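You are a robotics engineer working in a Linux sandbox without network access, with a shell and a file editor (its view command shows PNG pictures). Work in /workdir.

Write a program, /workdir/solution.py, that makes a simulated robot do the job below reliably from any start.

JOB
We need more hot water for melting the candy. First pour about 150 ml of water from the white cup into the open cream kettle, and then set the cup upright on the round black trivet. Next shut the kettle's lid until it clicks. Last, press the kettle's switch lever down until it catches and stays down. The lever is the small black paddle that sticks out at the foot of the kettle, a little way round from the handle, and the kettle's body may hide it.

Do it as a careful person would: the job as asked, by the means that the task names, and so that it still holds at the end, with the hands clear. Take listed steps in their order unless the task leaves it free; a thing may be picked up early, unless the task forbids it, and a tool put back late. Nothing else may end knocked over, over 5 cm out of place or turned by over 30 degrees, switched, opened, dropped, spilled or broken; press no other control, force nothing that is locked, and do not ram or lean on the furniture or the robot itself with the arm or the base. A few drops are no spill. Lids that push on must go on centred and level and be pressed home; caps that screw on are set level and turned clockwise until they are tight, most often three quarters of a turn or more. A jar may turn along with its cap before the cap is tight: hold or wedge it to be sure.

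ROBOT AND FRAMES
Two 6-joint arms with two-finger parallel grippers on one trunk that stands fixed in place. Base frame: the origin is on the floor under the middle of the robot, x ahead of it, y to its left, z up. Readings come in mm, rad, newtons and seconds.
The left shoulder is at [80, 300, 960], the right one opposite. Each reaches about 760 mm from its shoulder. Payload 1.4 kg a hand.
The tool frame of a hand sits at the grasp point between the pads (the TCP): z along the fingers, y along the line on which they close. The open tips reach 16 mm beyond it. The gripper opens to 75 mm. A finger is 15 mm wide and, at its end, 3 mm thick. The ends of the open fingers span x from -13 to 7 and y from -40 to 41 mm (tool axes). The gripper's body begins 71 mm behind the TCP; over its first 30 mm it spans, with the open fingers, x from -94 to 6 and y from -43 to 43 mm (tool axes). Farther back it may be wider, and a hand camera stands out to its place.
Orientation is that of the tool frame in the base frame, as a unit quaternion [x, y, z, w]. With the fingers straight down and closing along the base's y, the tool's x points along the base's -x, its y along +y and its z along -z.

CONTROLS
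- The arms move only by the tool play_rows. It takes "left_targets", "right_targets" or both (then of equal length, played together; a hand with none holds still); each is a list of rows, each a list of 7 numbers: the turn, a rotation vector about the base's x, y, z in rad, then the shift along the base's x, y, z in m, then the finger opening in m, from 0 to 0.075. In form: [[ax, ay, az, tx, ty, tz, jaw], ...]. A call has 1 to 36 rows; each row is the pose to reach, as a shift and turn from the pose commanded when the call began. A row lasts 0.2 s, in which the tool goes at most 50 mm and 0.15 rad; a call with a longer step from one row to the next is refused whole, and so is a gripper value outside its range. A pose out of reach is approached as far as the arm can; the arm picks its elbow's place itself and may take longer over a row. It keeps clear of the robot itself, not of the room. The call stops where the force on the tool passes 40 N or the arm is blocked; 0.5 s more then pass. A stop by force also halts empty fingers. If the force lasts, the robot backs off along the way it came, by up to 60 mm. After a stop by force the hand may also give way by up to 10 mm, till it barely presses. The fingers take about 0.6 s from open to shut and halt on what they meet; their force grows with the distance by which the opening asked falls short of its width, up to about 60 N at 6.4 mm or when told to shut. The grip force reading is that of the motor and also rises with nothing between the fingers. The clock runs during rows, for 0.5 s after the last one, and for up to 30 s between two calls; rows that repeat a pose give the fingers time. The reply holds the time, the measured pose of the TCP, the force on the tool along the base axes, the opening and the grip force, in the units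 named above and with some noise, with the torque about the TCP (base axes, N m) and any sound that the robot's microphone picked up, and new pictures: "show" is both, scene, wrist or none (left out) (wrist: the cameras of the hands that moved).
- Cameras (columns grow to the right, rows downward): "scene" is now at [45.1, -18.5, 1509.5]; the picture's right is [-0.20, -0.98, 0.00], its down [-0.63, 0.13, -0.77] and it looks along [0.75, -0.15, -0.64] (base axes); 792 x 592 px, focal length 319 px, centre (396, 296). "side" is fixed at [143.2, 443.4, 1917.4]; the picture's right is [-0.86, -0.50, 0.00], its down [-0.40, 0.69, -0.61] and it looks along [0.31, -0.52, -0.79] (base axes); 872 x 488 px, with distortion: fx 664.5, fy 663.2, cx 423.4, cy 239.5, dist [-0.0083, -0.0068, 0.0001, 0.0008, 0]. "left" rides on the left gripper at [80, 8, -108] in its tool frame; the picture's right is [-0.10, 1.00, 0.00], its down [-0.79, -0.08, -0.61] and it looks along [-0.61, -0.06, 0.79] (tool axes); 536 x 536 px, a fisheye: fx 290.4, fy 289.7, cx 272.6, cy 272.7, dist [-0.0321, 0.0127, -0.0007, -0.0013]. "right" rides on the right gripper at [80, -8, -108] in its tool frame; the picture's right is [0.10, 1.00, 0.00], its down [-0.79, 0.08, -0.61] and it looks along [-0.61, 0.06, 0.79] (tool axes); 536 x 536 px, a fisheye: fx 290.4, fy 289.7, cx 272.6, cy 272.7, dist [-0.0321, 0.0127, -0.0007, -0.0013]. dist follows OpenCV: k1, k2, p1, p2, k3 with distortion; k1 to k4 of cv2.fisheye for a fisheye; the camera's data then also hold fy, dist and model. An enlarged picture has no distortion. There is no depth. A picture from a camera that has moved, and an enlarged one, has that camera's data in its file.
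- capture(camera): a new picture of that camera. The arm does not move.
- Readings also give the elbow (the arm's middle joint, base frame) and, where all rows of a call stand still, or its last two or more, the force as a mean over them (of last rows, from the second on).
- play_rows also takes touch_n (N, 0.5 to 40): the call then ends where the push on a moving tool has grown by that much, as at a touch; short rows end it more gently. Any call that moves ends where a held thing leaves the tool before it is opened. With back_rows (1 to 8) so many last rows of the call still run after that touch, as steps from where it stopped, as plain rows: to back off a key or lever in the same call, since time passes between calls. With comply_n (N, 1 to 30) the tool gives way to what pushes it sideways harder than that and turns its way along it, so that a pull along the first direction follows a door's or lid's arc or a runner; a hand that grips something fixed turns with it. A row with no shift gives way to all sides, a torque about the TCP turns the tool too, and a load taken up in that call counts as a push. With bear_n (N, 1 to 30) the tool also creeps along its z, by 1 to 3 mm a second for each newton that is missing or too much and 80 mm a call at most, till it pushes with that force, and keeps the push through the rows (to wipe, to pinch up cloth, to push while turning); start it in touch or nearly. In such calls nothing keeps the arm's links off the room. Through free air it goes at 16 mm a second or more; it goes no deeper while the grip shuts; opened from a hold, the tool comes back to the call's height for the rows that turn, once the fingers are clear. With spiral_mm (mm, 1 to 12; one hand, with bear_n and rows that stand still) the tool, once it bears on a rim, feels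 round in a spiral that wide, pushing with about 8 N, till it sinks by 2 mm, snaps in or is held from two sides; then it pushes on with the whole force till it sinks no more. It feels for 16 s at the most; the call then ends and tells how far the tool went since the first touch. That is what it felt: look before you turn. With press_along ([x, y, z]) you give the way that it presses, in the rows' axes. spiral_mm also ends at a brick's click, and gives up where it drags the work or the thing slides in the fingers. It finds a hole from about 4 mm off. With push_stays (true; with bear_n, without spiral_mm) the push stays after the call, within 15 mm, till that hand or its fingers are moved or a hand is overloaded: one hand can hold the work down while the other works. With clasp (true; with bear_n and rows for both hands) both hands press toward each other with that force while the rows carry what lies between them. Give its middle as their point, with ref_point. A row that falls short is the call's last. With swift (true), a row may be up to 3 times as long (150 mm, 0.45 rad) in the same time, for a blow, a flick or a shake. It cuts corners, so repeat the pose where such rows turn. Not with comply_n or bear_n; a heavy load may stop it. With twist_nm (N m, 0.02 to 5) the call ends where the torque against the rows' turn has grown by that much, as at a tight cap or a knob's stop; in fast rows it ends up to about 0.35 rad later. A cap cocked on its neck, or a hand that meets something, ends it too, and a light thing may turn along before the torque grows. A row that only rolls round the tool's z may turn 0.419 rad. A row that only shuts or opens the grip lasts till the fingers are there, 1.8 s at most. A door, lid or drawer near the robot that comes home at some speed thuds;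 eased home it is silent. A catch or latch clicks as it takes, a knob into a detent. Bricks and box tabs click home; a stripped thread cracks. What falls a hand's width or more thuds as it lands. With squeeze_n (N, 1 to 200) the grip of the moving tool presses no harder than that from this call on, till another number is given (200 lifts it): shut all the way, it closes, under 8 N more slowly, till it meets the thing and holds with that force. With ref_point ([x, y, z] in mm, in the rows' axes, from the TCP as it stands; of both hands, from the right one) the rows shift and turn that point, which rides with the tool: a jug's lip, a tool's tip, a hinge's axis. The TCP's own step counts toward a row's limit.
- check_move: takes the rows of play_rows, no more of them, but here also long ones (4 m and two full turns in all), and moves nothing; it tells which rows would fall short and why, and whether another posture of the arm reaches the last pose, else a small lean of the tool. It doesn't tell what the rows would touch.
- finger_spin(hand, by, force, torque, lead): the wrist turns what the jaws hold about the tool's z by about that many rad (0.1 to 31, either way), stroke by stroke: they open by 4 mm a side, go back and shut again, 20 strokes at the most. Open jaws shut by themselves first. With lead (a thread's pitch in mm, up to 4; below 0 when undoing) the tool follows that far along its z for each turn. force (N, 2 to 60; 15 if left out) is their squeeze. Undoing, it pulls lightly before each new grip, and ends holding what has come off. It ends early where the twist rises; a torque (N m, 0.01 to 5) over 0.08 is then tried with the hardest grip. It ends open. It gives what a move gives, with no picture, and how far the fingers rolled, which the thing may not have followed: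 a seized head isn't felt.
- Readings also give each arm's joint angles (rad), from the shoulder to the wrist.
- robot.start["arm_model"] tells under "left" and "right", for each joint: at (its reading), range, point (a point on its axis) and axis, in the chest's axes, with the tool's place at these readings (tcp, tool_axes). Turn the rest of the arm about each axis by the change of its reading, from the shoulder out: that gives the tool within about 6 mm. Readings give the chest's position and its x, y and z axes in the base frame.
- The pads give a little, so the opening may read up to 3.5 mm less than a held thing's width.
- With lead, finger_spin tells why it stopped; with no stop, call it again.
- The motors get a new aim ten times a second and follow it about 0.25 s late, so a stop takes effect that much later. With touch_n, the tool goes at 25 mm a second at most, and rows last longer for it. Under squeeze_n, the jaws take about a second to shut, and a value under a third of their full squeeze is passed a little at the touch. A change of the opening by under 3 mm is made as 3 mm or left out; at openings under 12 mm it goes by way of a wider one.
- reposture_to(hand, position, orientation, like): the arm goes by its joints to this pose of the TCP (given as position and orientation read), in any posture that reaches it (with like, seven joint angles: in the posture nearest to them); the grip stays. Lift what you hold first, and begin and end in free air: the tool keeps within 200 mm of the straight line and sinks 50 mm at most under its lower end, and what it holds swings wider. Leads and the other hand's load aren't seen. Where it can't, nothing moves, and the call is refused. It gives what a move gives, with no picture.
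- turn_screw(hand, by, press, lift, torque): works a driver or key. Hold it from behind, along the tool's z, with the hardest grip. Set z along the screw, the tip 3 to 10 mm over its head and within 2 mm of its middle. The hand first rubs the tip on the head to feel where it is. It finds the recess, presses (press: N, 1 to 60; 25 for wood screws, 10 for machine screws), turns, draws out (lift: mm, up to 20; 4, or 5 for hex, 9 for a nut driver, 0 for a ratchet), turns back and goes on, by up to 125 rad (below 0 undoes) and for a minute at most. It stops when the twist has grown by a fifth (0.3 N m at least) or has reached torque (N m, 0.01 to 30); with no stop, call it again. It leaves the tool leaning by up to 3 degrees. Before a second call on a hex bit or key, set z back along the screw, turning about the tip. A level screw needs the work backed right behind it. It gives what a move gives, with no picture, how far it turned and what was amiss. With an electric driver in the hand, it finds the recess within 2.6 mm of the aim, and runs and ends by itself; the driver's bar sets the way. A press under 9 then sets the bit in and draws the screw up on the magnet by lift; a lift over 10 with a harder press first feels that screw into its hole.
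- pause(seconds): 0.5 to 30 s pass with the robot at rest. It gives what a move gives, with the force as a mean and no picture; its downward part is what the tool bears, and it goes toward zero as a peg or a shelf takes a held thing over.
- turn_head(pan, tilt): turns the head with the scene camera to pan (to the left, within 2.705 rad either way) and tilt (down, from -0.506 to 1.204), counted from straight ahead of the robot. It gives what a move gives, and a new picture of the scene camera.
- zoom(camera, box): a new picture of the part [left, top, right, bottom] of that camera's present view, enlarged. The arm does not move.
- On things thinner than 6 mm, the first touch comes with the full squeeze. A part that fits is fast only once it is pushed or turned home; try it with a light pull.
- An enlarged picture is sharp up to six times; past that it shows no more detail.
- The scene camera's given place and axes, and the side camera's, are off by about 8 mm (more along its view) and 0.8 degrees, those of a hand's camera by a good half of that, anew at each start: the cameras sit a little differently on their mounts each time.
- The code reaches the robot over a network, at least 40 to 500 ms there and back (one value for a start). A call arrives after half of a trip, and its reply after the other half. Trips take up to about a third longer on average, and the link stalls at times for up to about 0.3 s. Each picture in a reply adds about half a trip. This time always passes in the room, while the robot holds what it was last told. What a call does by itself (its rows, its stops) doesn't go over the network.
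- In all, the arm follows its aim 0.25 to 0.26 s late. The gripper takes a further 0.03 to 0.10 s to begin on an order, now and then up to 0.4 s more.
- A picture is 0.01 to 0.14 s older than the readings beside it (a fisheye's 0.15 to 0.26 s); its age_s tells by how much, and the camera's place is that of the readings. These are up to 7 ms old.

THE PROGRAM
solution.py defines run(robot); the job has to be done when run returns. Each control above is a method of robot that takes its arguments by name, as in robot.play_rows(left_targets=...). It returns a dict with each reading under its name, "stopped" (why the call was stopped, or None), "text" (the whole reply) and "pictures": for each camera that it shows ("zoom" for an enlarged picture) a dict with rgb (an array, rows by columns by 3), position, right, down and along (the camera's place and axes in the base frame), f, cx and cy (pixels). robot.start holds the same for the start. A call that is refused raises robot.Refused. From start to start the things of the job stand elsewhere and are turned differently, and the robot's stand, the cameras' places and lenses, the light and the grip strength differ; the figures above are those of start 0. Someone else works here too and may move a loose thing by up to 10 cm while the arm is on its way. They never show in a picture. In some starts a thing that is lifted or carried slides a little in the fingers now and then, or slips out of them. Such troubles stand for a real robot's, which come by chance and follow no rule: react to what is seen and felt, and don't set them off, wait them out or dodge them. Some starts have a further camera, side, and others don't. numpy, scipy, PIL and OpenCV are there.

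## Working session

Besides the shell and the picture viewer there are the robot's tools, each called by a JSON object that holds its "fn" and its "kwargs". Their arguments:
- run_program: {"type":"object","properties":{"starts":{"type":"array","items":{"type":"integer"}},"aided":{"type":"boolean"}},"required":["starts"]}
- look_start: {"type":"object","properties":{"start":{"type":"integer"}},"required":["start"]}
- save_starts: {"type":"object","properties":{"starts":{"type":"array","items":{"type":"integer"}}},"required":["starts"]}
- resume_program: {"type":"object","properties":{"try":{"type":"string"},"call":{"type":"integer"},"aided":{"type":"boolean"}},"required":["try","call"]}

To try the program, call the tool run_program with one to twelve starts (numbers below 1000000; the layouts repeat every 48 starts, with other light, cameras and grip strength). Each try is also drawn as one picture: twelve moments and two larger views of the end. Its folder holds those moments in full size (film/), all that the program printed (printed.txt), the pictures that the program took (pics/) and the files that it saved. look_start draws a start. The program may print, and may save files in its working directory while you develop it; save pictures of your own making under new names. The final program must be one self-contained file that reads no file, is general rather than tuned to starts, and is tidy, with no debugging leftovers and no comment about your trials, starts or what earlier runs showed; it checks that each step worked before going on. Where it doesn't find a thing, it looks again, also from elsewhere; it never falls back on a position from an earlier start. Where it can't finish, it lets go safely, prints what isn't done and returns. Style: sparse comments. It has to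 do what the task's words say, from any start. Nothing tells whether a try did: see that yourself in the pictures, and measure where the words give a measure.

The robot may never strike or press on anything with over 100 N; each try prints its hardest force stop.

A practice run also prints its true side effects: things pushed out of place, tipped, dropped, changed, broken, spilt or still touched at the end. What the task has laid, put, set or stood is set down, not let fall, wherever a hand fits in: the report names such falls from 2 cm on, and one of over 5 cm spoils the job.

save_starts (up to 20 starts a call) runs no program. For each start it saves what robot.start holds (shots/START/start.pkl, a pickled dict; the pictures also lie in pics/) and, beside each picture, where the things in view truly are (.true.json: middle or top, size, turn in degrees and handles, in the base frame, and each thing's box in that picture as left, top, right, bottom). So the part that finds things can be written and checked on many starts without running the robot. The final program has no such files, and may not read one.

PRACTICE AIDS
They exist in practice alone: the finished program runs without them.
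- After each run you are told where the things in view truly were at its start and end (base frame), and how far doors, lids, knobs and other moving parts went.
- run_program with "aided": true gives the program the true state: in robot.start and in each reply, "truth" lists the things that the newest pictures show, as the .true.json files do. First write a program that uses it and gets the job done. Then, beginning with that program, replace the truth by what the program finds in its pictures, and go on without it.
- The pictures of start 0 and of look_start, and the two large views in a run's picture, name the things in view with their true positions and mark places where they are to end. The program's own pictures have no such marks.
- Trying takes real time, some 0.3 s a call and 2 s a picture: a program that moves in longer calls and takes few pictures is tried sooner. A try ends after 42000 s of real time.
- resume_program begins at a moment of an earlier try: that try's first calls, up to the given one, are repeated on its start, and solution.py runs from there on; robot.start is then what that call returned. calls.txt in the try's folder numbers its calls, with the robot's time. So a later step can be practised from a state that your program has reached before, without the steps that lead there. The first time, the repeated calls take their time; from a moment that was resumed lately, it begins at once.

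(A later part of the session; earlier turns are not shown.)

View /workdir/runs/043_start4276/film.png

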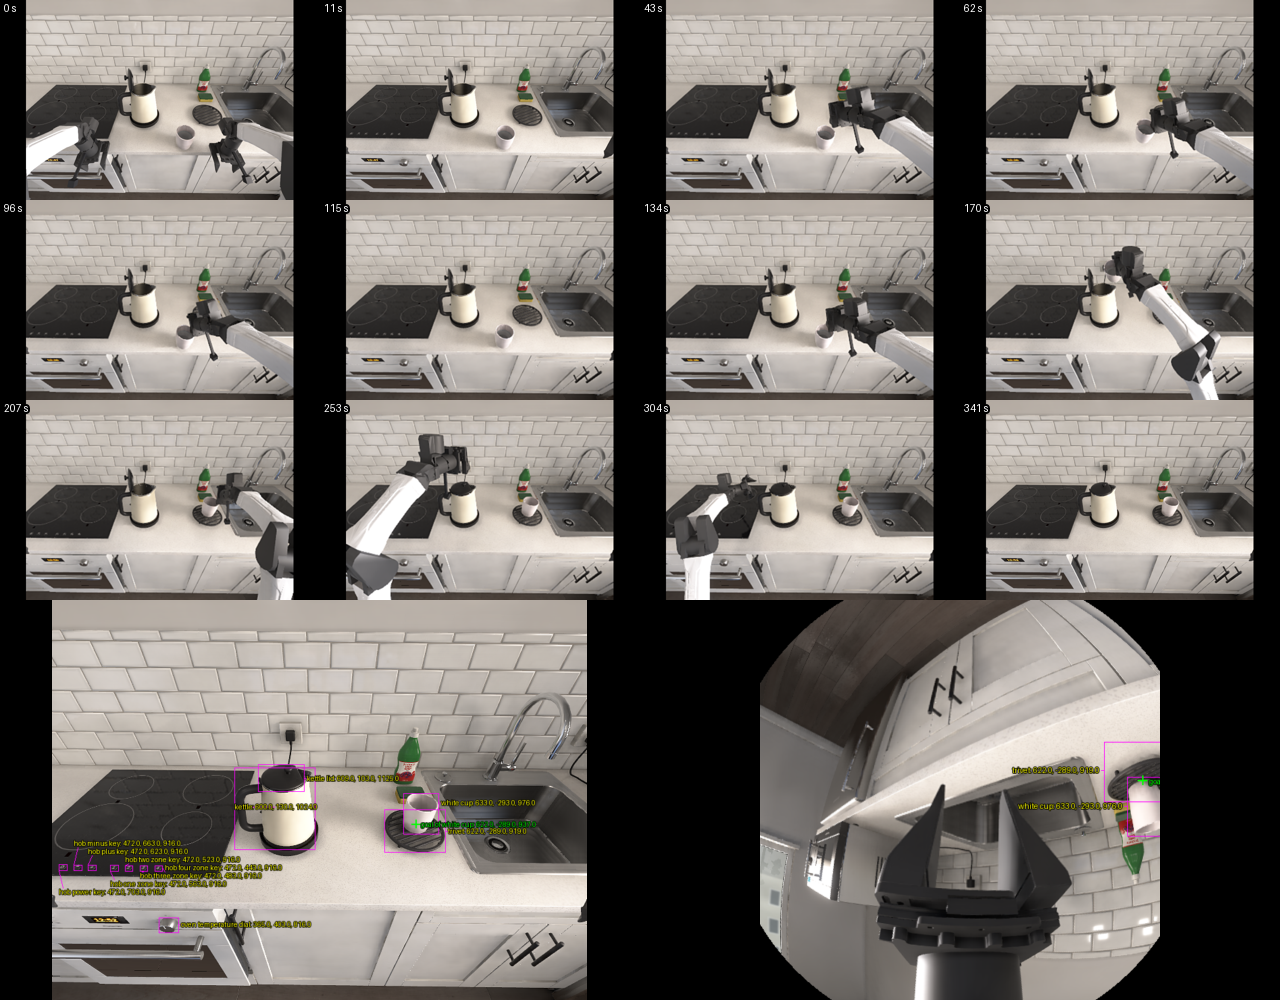

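```bash
cd /workdir && sed -n 881,1292p solution.py
```

```text
# ---------------------------------------------------------------- the job

WANTED = 150.0  # ml
REST = np.array([-0.75, -0.3, 1.75, 1.15, np.pi / 2, 0])
FAIR_FIT, GOOD_FIT = 0.6, 0.75
SHALLOW_GRIP = 4.5  # the deeper the fingers sit on the cup's curved wall, the wider they stand
PIVOT = 5.0  # degrees by which the cup tips forward in the pinch for each mm that the grip narrows
WELL_PLACED = 45


class Job:
    def __init__(self, robot):
        self.rig, self.scene = Rig(robot), Scene()
        self.carrier = self.hold = self.cup_home = None
        self.water = self.full = None  # ml in the cup now, and before the pouring
        self.tried = []  # hands with their holds or pressing fingers, so that a new attempt may differ

    # ---- finding things

    def search(self, name, arcs, last, check):
        found = None if last is None else check(last)
        if found is not None:
            return found
        for view in self.rig.looks():
            for foot in likely_places(view, arcs, COUNTER):
                found = check(foot)
                if found is not None:
                    return found
        raise Trouble(f"the {name} is not to be seen")

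    def close_up(self, point, reach):
        """An enlarged view of something that the cup may hide in part."""
        view = self.rig.close_up(point, reach)
        if self.carrier or self.scene.cup is not None:
            pose = self.hold.cup_pose(*self.carrier.pose) if self.carrier else (self.scene.cup, np.eye(3))
            view.screen(placed(*pose, CUP_BALLS[:, :3]), CUP_BALLS[:, 3])
        return view

    def find_kettle(self):
        known = self.scene.kettle

        def check(foot):
            view, axes, fit = self.close_up(foot + 150 * UP, 200), np.zeros((3, 3)), 0
            for _ in range(2):
                guess = max((Kettle(foot, turned, lid) for turned in turn(UP, np.arange(0.0, 360, 12))
                             for lid in (LID_OPEN, LID_AJAR)), key=lambda kettle: likeness(view, kettle))
                if guess.axes[0] @ axes[0] < 0.96:
                    outline = kettle_outline(guess.lid)
                    foot, axes, fit = view.align(outline, foot, guess.axes, [25, 25, 25, 0, 0, 10], 1.2)
            if fit > FAIR_FIT:
                return Kettle(foot, axes, lid_angle(view, Kettle(foot, axes, known.lid if known else LID_OPEN)))

        kettle = self.search("kettle", KETTLE_ARCS, known and known.foot, check)
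        if not known:
            # The kettle stands on the counter, which tells how far the camera is off along its view.
            self.rig.shifts["scene"] = (kettle.foot[2] - COUNTER) * (0.7 * heading(bearing(kettle.foot)) - UP)
            kettle = Kettle(kettle.foot + self.rig.shifts["scene"], kettle.axes, kettle.lid)
        elif norm(kettle.at(PADDLE) - known.at(PADDLE)) < 15:
            kettle = Kettle(known.foot, known.axes, kettle.lid)
        self.scene.kettle = kettle
        return kettle

    def find_trivet(self):
        def check(foot):
            view = self.close_up(foot, 130)
            foot, _, fit = view.align(arc_outline(TRIVET_ARCS, 80), foot, np.eye(3), [20, 20, 14, 0, 0, 0], 1.5)
            return foot + TRIVET_TOP * UP if fit > FAIR_FIT else None

        last = self.scene.trivet
        self.scene.trivet = self.search("trivet", TRIVET_ARCS, None if last is None else last - TRIVET_TOP * UP, check)
        return self.scene.trivet

    def find_cup(self):
        def check(foot):
            view = self.rig.close_up(foot + 55 * UP, 85)
            rim, axes, fit = view.align(cup_outline, foot + CUP_HEIGHT * UP, np.eye(3), [25, 25, 22, 0, 0, 0], 0.5)
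            if fit > GOOD_FIT:
                self.water = water_in(view, rim, axes) or min(self.water or 0, 90)
                return rim

        last = self.scene.cup
        self.scene.cup = self.search("cup", CUP_ARCS, None if last is None else last - CUP_HEIGHT * UP, check)
        return self.scene.cup

    def kettle_from(self, arm, kettle):
        """The kettle where this arm's own readings have it."""
        view = self.rig.wrist_view(arm)
        foot, axes, fit = view.align(kettle_outline(kettle.lid), kettle.foot, kettle.axes, [32, 32, 32, 7, 7, 7], 1.2)
        if fit < FAIR_FIT:
            raise Trouble("the kettle is not where it was seen")
        return Kettle(foot, axes, kettle.lid)

    def cup_from(self, arm, rim, axes):
        """Likewise the standing cup. Its outline may settle too small, so a second search begins nearer."""
        view = self.rig.wrist_view(arm)
        return max((view.align(cup_outline, rim + nearer * unit(view.eye - rim), axes, [leeway] * 3 + [6, 6, 0], grain)
                    for nearer, leeway, grain in ((0, 32, 0.6), (15, 22, 0.4))), key=lambda found: found[2])

    def cup_close_up(self):
        rim, axes = self.hold.cup_pose(*self.carrier.pose)
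        return self.rig.close_up(rim - 35 * axes[:, 2], 100)

    def see_held_cup(self, view):
        """Corrects the hold by a view, if the cup shows in it."""
        tool = self.carrier.pose
        rim, axes, fit = view.align(cup_outline, *self.hold.cup_pose(*tool), [30, 30, 30, 13, 13, 13], 0.5)
        if fit > GOOD_FIT:
            self.hold = self.hold.as_seen(tool, rim, axes)
        return fit > GOOD_FIT

    # ---- moving

    def move(self, arm, path, **how):
        done = arm.follow(path, **how)
        if arm is self.carrier and (arm.opening < 1.5 or "left the" in (self.rig.state["stopped"] or "")):
            rim = self.hold.cup_pose(*arm.pose)[0]
            self.carrier, self.scene.cup = None, np.r_[rim[:2], COUNTER + CUP_HEIGHT]
            raise Trouble("the cup has slipped out")
        if not done:
            raise Trouble(self.rig.state["stopped"] or f"the {arm.hand} arm fell short")

    def travel(self, arm, goal, jaw=None):
        if arm is self.carrier:
            self.move(arm, self.scene.route(arm.hand, arm.q, goal, arm.opening, self.hold), speed=100, spin=16, rest=2)
        else:
            self.move(arm, self.scene.route(arm.hand, arm.q, goal, max(jaw or 0, arm.opening)), jaw=jaw, rest=1)
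        arm.settle()

    def rise(self, arm, height):
        position, axes = arm.pose
        self.move(arm, [joints_for(arm.hand, position + height * UP, axes)[0]], force=0 * UP, speed=60)

    def withdraw(self):
        """Puts a held cup back, and takes both hands out of the way."""
        if self.carrier:
            self.set_cup_down(lambda: self.cup_home)
        for arm in self.rig.arms.values():
            if arm.trail:
                trail, arm.trail = arm.trail, []
                self.move(arm, trail[::-1], force=0 * UP, speed=60)
            if arm.force.any():
                arm.grip(max(arm.opening, 40))
                self.rise(arm, 40)
            position = arm.pose[0]
            if not self.scene.kettle and position[2] < COUNTER + 40:
                self.move(arm, [joints_for(arm.hand, position + [-35, 0, 115], tool_axes(0.0, 70.0))[0]])
            if abs(arm.q - REST).max() > 0.1:
                self.travel(arm, REST)

    def creep(self, arm, goal):
        """Moves in short steps, and stops where something holds the hand back."""
        way = tool_pose(arm.hand, goal)[0] - arm.pose[0]
        for q in np.linspace(arm.q, goal, int(norm(way) / 18) + 2)[1:]:
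            moved = arm.follow([q], speed=45)
            off = arm.pose[0] - tool_pose(arm.hand, q)[0]
            if not moved or norm(off - excess(off @ unit(way)) * unit(way)) > 14:
                return False
        return True

    def line_up(self, spot, plans):
        """Brings the best placed hand over spot(kettle), guided by its own camera. Returns arm, plan and way out."""
        plans = [p for p in plans if all(p.cost < other.cost + 50 for other in plans)]
        plan = min(plans, key=lambda p: p.cost + 40 * self.tried.count((p.hand, p.finger)))
        self.tried.append((plan.hand, plan.finger))
        arm, kettle, way = self.rig.arms[plan.hand], self.scene.kettle, plan.way_out(self.scene)
        arm.force_at = plan.tip
        self.travel(arm, plan.joints(plan.heights[0]) + way, plan.jaw)
        for share in (0.45, 0):
            kettle = self.kettle_from(arm, kettle)
            plan.aim_at(Scene(kettle), spot(kettle), [5, 5, 0])
            arm.trail.append(arm.q)
            if not self.creep(arm, plan.joints(plan.heights[0]) + share * way):
                raise Trouble("the hand brushed the kettle")
        arm.trail.append(arm.q)
        if not plan.cramped:  # else the camera is too near the handle to judge
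            plan.spot = spot(self.kettle_from(arm, kettle))
        return arm, plan

    def press(self, arm, forces, lean=0.0):
        """Bears down harder and harder till something clicks, and eases off again."""
        q, start, clicks = arm.q, arm.pose[0], self.rig.clicks
        ahead = heading(bearing(start - shoulder(arm.hand)))
        for force in forces:
            strained = arm.q
            if not arm.follow([q], force=force * UP - lean * excess(force - 8) * ahead, lead=3):
                arm.aim, arm.force = strained, 0 * UP
                break
            if self.rig.clicks > clicks or norm(arm.pose[0] - start) > 30:
                break
        arm.follow([q], force=UP, lead=5)

    # ---- the cup

    @property
    def to_keep(self):
        return excess((self.full or self.water) - WANTED)

    def plan_pour(self, hand, hold, earlier=None):
        first, last = spilling_tilt(self.water), spilling_tilt(self.to_keep)
        return Pour(self.scene, hand, hold, first, last, self.rig.eye, earlier and earlier.shape)

    def choose_hold(self, pouring):
        """The hand, hold and pour that cost least. Steep fingers grip deeper, flat ones reach farther."""
        options = []
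        for hand in SIDE:
            for slant in (35.0, 30.0, 25.0):
                hold = Hold(slant)
                taking, leaving = (plan_stand(self.scene, hand, hold, rim)[0]
                                   for rim in (self.scene.cup, self.scene.trivet + CUP_HEIGHT * UP))
                cost = excess(taking - 20) + 2.5 * (35 - slant) + 50 * self.tried.count((hand, slant))
                cost += min(leaving, 35) if pouring else leaving
                if all(cost + 20 * pouring < option[0] for option in options):
                    plan = self.plan_pour(hand, hold.drooped()) if pouring else None
                    options.append((cost + (plan.cost if plan else 0), hand, hold, plan))
        cost, hand, hold, plan = min(options, key=lambda option: option[0])
        if cost > 200:
            raise Trouble("neither arm reaches far enough with the cup")
        return self.rig.arms[hand], hold, plan

    def pick_cup(self, arm, hold):
        rim = self.cup_home = self.scene.cup
        axes = plan_stand(self.scene, arm.hand, hold, rim)[1]

        def above(height):
            return hold.joints(arm.hand, rim + height * axes[:, 2], axes)[0]

        self.travel(arm, above(85), jaw=50)
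        for height, doubt in ((58, 50), (40, 12)):
            self.move(arm, [above(height)], speed=60, rest=1)
            seen, axes, fit = self.cup_from(arm, rim, axes)
            if fit < GOOD_FIT or norm(seen - rim) > doubt:
                self.withdraw()
                if norm(self.find_cup() - self.cup_home) < 15:
                    self.tried.append((arm.hand, hold.slant))
                    raise Trouble("the hand's camera cannot make out the cup")
                raise Trouble("the cup is not where it was seen")
            rim = seen
        self.move(arm, [above(30), above(10)], speed=40)
        too_high = np.clip(hold.cup_pose(*arm.pose)[0][2] - rim[2] - 10, -4, 4)
        self.move(arm, [above(-2 - too_high)], speed=25)
        arm.grip(0, 6)
        if not SHALLOW_GRIP < arm.opening < 14:
            arm.grip(50)
            self.rise(arm, 60)
            raise Trouble("the fingers missed the cup's wall")
        self.carrier, self.hold, self.scene.cup = arm, hold, None
        arm.force_at = hold.origin - 55 * hold.axes[:, 2]
        self.move(arm, [above(35)], force=cup_weight(self.water), lead=4, speed=50)
        if not (self.see_held_cup(self.rig.wrist_view(arm)) or self.see_held_cup(self.cup_close_up())):
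            raise Trouble("the cup does not show in the hand")

    def set_cup_down(self, place, rim=None):
        """Stands the cup with its rim at place(), which is asked again once the cup is over it."""
        arm, rim = self.carrier, place() if rim is None else rim

        def above(height):
            return self.hold.joints(arm.hand, rim + height * UP, axes)[0]

        for _ in range(3):
            axes = plan_stand(self.scene, arm.hand, self.hold, rim)[1]
            self.travel(arm, above(45))
            aimed, rim = rim, place()
            if norm(rim - aimed) < 20:
                break
        self.see_held_cup(self.cup_close_up())
        self.move(arm, [above(32), above(20)], speed=50, spin=15, rest=1)
        self.see_held_cup(self.cup_close_up())
        for height in range(0, -35, -5):
            arm.follow([above(height)], speed=25)
            if self.hold.cup_pose(*arm.pose)[0][2] - rim[2] > height + 6:
                break
        self.carrier, self.scene.cup = None, rim
        arm.follow([above(height + 4)], force=0 * UP, lead=4)
        arm.grip(14)
        arm.grip(40, 3)
        self.rise(arm, 55)

    def measure_water(self, plan, tilts):
        """Shows the held cup to the head camera, at each of these tilts till water is seen in it."""
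        arm = self.carrier
        for tilt in tilts:
            near = plan.joints(plan.knots[:1])[0]
            self.travel(arm, plan_showing(self.scene, arm.hand, self.hold, tilt, self.rig.eye, near))
            view = self.cup_close_up()
            if not self.see_held_cup(view):
                raise Trouble("the cup does not show in the hand")
            water = water_in(view, *self.hold.cup_pose(*arm.pose))
            if water:
                return water
        return 0.0

    def tip_cup(self, plan, tilt, opening):
        """Tilts the cup this far and back, allowing for its pivoting since the grip had this opening."""
        arm, reached = self.carrier, plan.knots[0]
        for short in (8, 0):
            goal = max(reached, tilt - short - PIVOT * excess(opening - arm.opening - 0.2))
            self.move(arm, plan.joints(np.linspace(reached, goal, 10)[1:]), speed=60, spin=16,
                      force=cup_weight(self.to_keep + 3 * short), rest=0 if short else 8)
            reached = goal
        self.move(arm, plan.joints(np.linspace(reached, plan.knots[0], 12)[1:]), speed=60, spin=18)

    # ---- the steps

    def pour(self):
        self.withdraw()
        self.find_kettle(), self.find_trivet(), self.find_cup()
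        arm, hold, plan = self.choose_hold(pouring=True)
        self.pick_cup(arm, hold)
        showing = [min(plan.knots[0], 32)]
        self.water = self.measure_water(plan, showing)
        lag = 1.5  # the last of the water needs some more tilt
        for _ in range(6):
            if self.full and self.water < self.to_keep + 10:
                print(f"Poured about {self.full - self.water:.0f} ml.")
                return
            if (self.full or self.water) < 0.85 * WANTED:
                raise Trouble("too little water shows in the cup")
            if self.find_kettle().lid < LID_OPEN:
                raise Trouble("the kettle is not open")
            plan, opening = self.plan_pour(arm.hand, self.hold, plan), arm.opening
            if plan.cost > 100:
                self.tried.append((arm.hand, hold.slant))
                raise Trouble("the cup does not reach over the kettle in this hold")
            if opening < SHALLOW_GRIP:
                raise Trouble("the cup has slid in the fingers")
            tilt, before = spilling_tilt(self.to_keep) + lag, self.water
            self.travel(arm, plan.joints(plan.knots[:1])[0])
            steady = bool(opening - arm.opening < 1.2)
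            if steady:
                self.full = self.full or before
                self.tip_cup(plan, tilt, opening)
            self.water = self.measure_water(plan, showing + [tilt - 22] * steady)
            if steady:
                lag = min(tilt - spilling_tilt(self.water) - 1, lag + 5) if before - self.water > 4 else lag + 2
        raise Trouble("the water does not run as it should")

    def stand_cup(self):
        def trivet(looking=True):
            return (self.find_trivet() if looking else self.scene.trivet) + CUP_HEIGHT * UP

        if not self.carrier or plan_stand(self.scene, self.carrier.hand, self.hold, trivet(False))[0] > 40:
            self.withdraw()
            if norm((self.find_cup() - trivet())[:2]) < WELL_PLACED:
                return
            self.pick_cup(*self.choose_hold(pouring=False)[:2])
        self.set_cup_down(trivet, trivet(False))
        self.withdraw()
        if norm((self.find_cup() - trivet())[:2]) > WELL_PLACED:
            raise Trouble("the cup is off the middle of the trivet")

    def shut_lid(self):
        def knob(kettle):
            return kettle.on_lid(KNOB, LID_AJAR)

        clicks = self.rig.clicks
        if self.find_kettle().lid > LID_AJAR:
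            _, hand, path = min((plan_sweep(self.scene, hand) for hand in SIDE), key=lambda plan: plan[0])
            self.travel(self.rig.arms[hand], path[0], jaw=0)
            self.move(self.rig.arms[hand], path, speed=50)
            self.scene.kettle.lid = LID_AJAR
            self.withdraw()
            if self.find_kettle().lid > LID_AJAR:
                raise Trouble("the lid did not come down")
        if self.rig.clicks == clicks:
            arm, plan = self.line_up(knob, [Press(self.scene, hand, knob(self.scene.kettle), 60.0, 0, [24, -5], 1)
                                            for hand in SIDE])
            self.move(arm, [plan.joints(16), plan.joints(-2)], speed=35)
            self.move(arm, [plan.joints(-2)], force=2.5 * UP, lead=3)
            arm.grip(0, 5)
            if arm.opening > 8:
                self.press(arm, (8, 12, 15, 18, 21, 32), lean=0.25)
            arm.grip(plan.jaw)
            self.withdraw()
        if self.rig.clicks == clicks:
            raise Trouble("the lid did not click")

    def switch_on(self):
        def paddle(kettle):
            return kettle.at(PADDLE)

        self.find_kettle().lid = 0.0
        arm, plan = self.line_up(paddle, [Press(self.scene, hand, paddle(self.scene.kettle), 75.0, finger,
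                                                [30, 14, 0], 115) for hand in SIDE for finger in (-1, 1)])
        clicks = self.rig.clicks
        if self.creep(arm, plan.joints(20)) and self.creep(arm, plan.joints(5)):
            self.press(arm, (3, 6, *range(10, 31, 4)))
        arm.follow([plan.joints(30)], force=0 * UP, speed=40, rest=1)
        lit = glows(self.rig.wrist_view(arm), plan.spot)
        self.withdraw()
        if not lit and self.rig.clicks == clicks:
            raise Trouble("the lever did not catch")

    def attempt(self, step):
        for setbacks in range(5):
            try:
                if setbacks:
                    self.withdraw()
                step()
                return True
            except (Trouble, self.rig.robot.Refused) as trouble:
                print(f"Setback: {trouble}")
        return False


def run(robot):
    job = Job(robot)
    steps = [(job.pour, "pouring the water"), (job.stand_cup, "standing the cup on the trivet"),
             (job.shut_lid, "shutting the lid"), (job.switch_on, "switching the kettle on")]
    while steps and job.attempt(steps[0][0]):
        steps.pop(0)
    undone = [name for _, name in steps] + ([] if job.attempt(job.withdraw) else ["taking the hands clear"])
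    print("Not done: " + ", ".join(undone) + "." if undone else "Done.")
```

```bash
cd /workdir && for s in 7718 6396 522; do echo == $s; ls runs/043_start$s/pics/*.png | xargs -n1 basename | tr '\n' ' '; echo; done; head -5 runs/043_start7718/calls.txt | cut -c1-200; awk '{print substr($0,1,70)}' runs/043_start7718/calls.txt | sed -n 18,75p
```

```text
== 7718
000_left.png 000_right.png 000_scene.png 000_side.png 004_scene.png 005_zoom.png 006_scene.png 007_zoom.png 008_scene.png 009_zoom.png 013_left.png 016_left.png 023_left.png 026_zoom.png 027_zoom.png 036_zoom.png 039_zoom.png 041_zoom.png 053_zoom.png 054_zoom.png 058_right.png 060_right.png 066_right.png 069_zoom.png 070_zoom.png 072_zoom.png 083_zoom.png 084_zoom.png 085_zoom.png 090_zoom.png 093_left.png 096_left.png 099_left.png 112_zoom.png 115_left.png 120_left.png 125_left.png 133_left.png 
== 6396
000_left.png 000_right.png 000_scene.png 000_side.png 007_scene.png 008_zoom.png 009_scene.png 010_zoom.png 011_scene.png 012_zoom.png 016_left.png 019_left.png 026_left.png 029_zoom.png 030_zoom.png 039_zoom.png 042_zoom.png 044_zoom.png 056_zoom.png 057_zoom.png 061_right.png 064_right.png 070_right.png 072_zoom.png 073_zoom.png 076_zoom.png 086_zoom.png 087_zoom.png 089_zoom.png 094_zoom.png 097_left.png 101_left.png 104_left.png 117_zoom.png 120_left.png 126_left.png 131_left.png 138_left.png 
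== 522
000_left.png 000_right.png 000_scene.png 000_side.png 007_scene.png 008_zoom.png 009_scene.png 010_zoom.png 011_scene.png 012_zoom.png 016_left.png 019_left.png 026_left.png 029_zoom.png 030_zoom.png 039_zoom.png 042_zoom.png 044_zoom.png 056_zoom.png 057_zoom.png 061_right.png 063_right.png 069_right.png 072_zoom.png 073_zoom.png 075_zoom.png 086_zoom.png 087_zoom.png 088_zoom.png 093_zoom.png 096_left.png 100_left.png 103_left.png 117_zoom.png 120_left.png 127_left.png 138_left.png 
1 3.3 s play_rows
2 6.6 s play_rows
3 6.8 s capture
4 8.6 s zoom
5 15.7 s capture
18 54.3 s capture
19 61.7 s play_rows
20 62.0 s zoom
21 64.2 s zoom
22 79.8 s play_rows
23 83.5 s play_rows
24 86.7 s play_rows
25 91.1 s play_rows
26 100.3 s play_rows
27 100.6 s zoom
28 107.2 s play_rows
29 107.5 s zoom
30 110.5 s play_rows
31 110.8 s zoom
32 113.5 s play_rows
33 114.6 s play_rows
34 115.9 s play_rows
35 117.6 s play_rows
36 119.1 s play_rows
37 120.6 s play_rows
38 122.7 s play_rows
39 128.3 s play_rows
40 128.5 s zoom
41 130.0 s zoom
42 136.4 s play_rows
43 138.1 s play_rows
44 138.3 s capture
45 142.3 s play_rows
46 142.5 s capture
47 147.3 s play_rows
48 149.2 s play_rows
49 151.5 s play_rows
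50 154.6 s play_rows
51 154.8 s capture
52 161.1 s play_rows
53 161.3 s zoom
54 162.4 s zoom
55 165.2 s play_rows
56 165.4 s zoom
57 168.4 s play_rows
58 169.5 s play_rows
59 171.0 s play_rows
60 172.7 s play_rows
61 174.2 s play_rows
62 175.7 s play_rows
63 177.9 s play_rows
64 182.2 s play_rows
65 182.4 s zoom
66 184.0 s zoom
67 185.3 s zoom
68 195.2 s play_rows
69 198.5 s play_rows
70 203.4 s play_rows
71 203.6 s zoom
72 213.6 s play_rows
73 213.8 s capture
74 217.6 s play_rows
75 218.8 s play_rows
```

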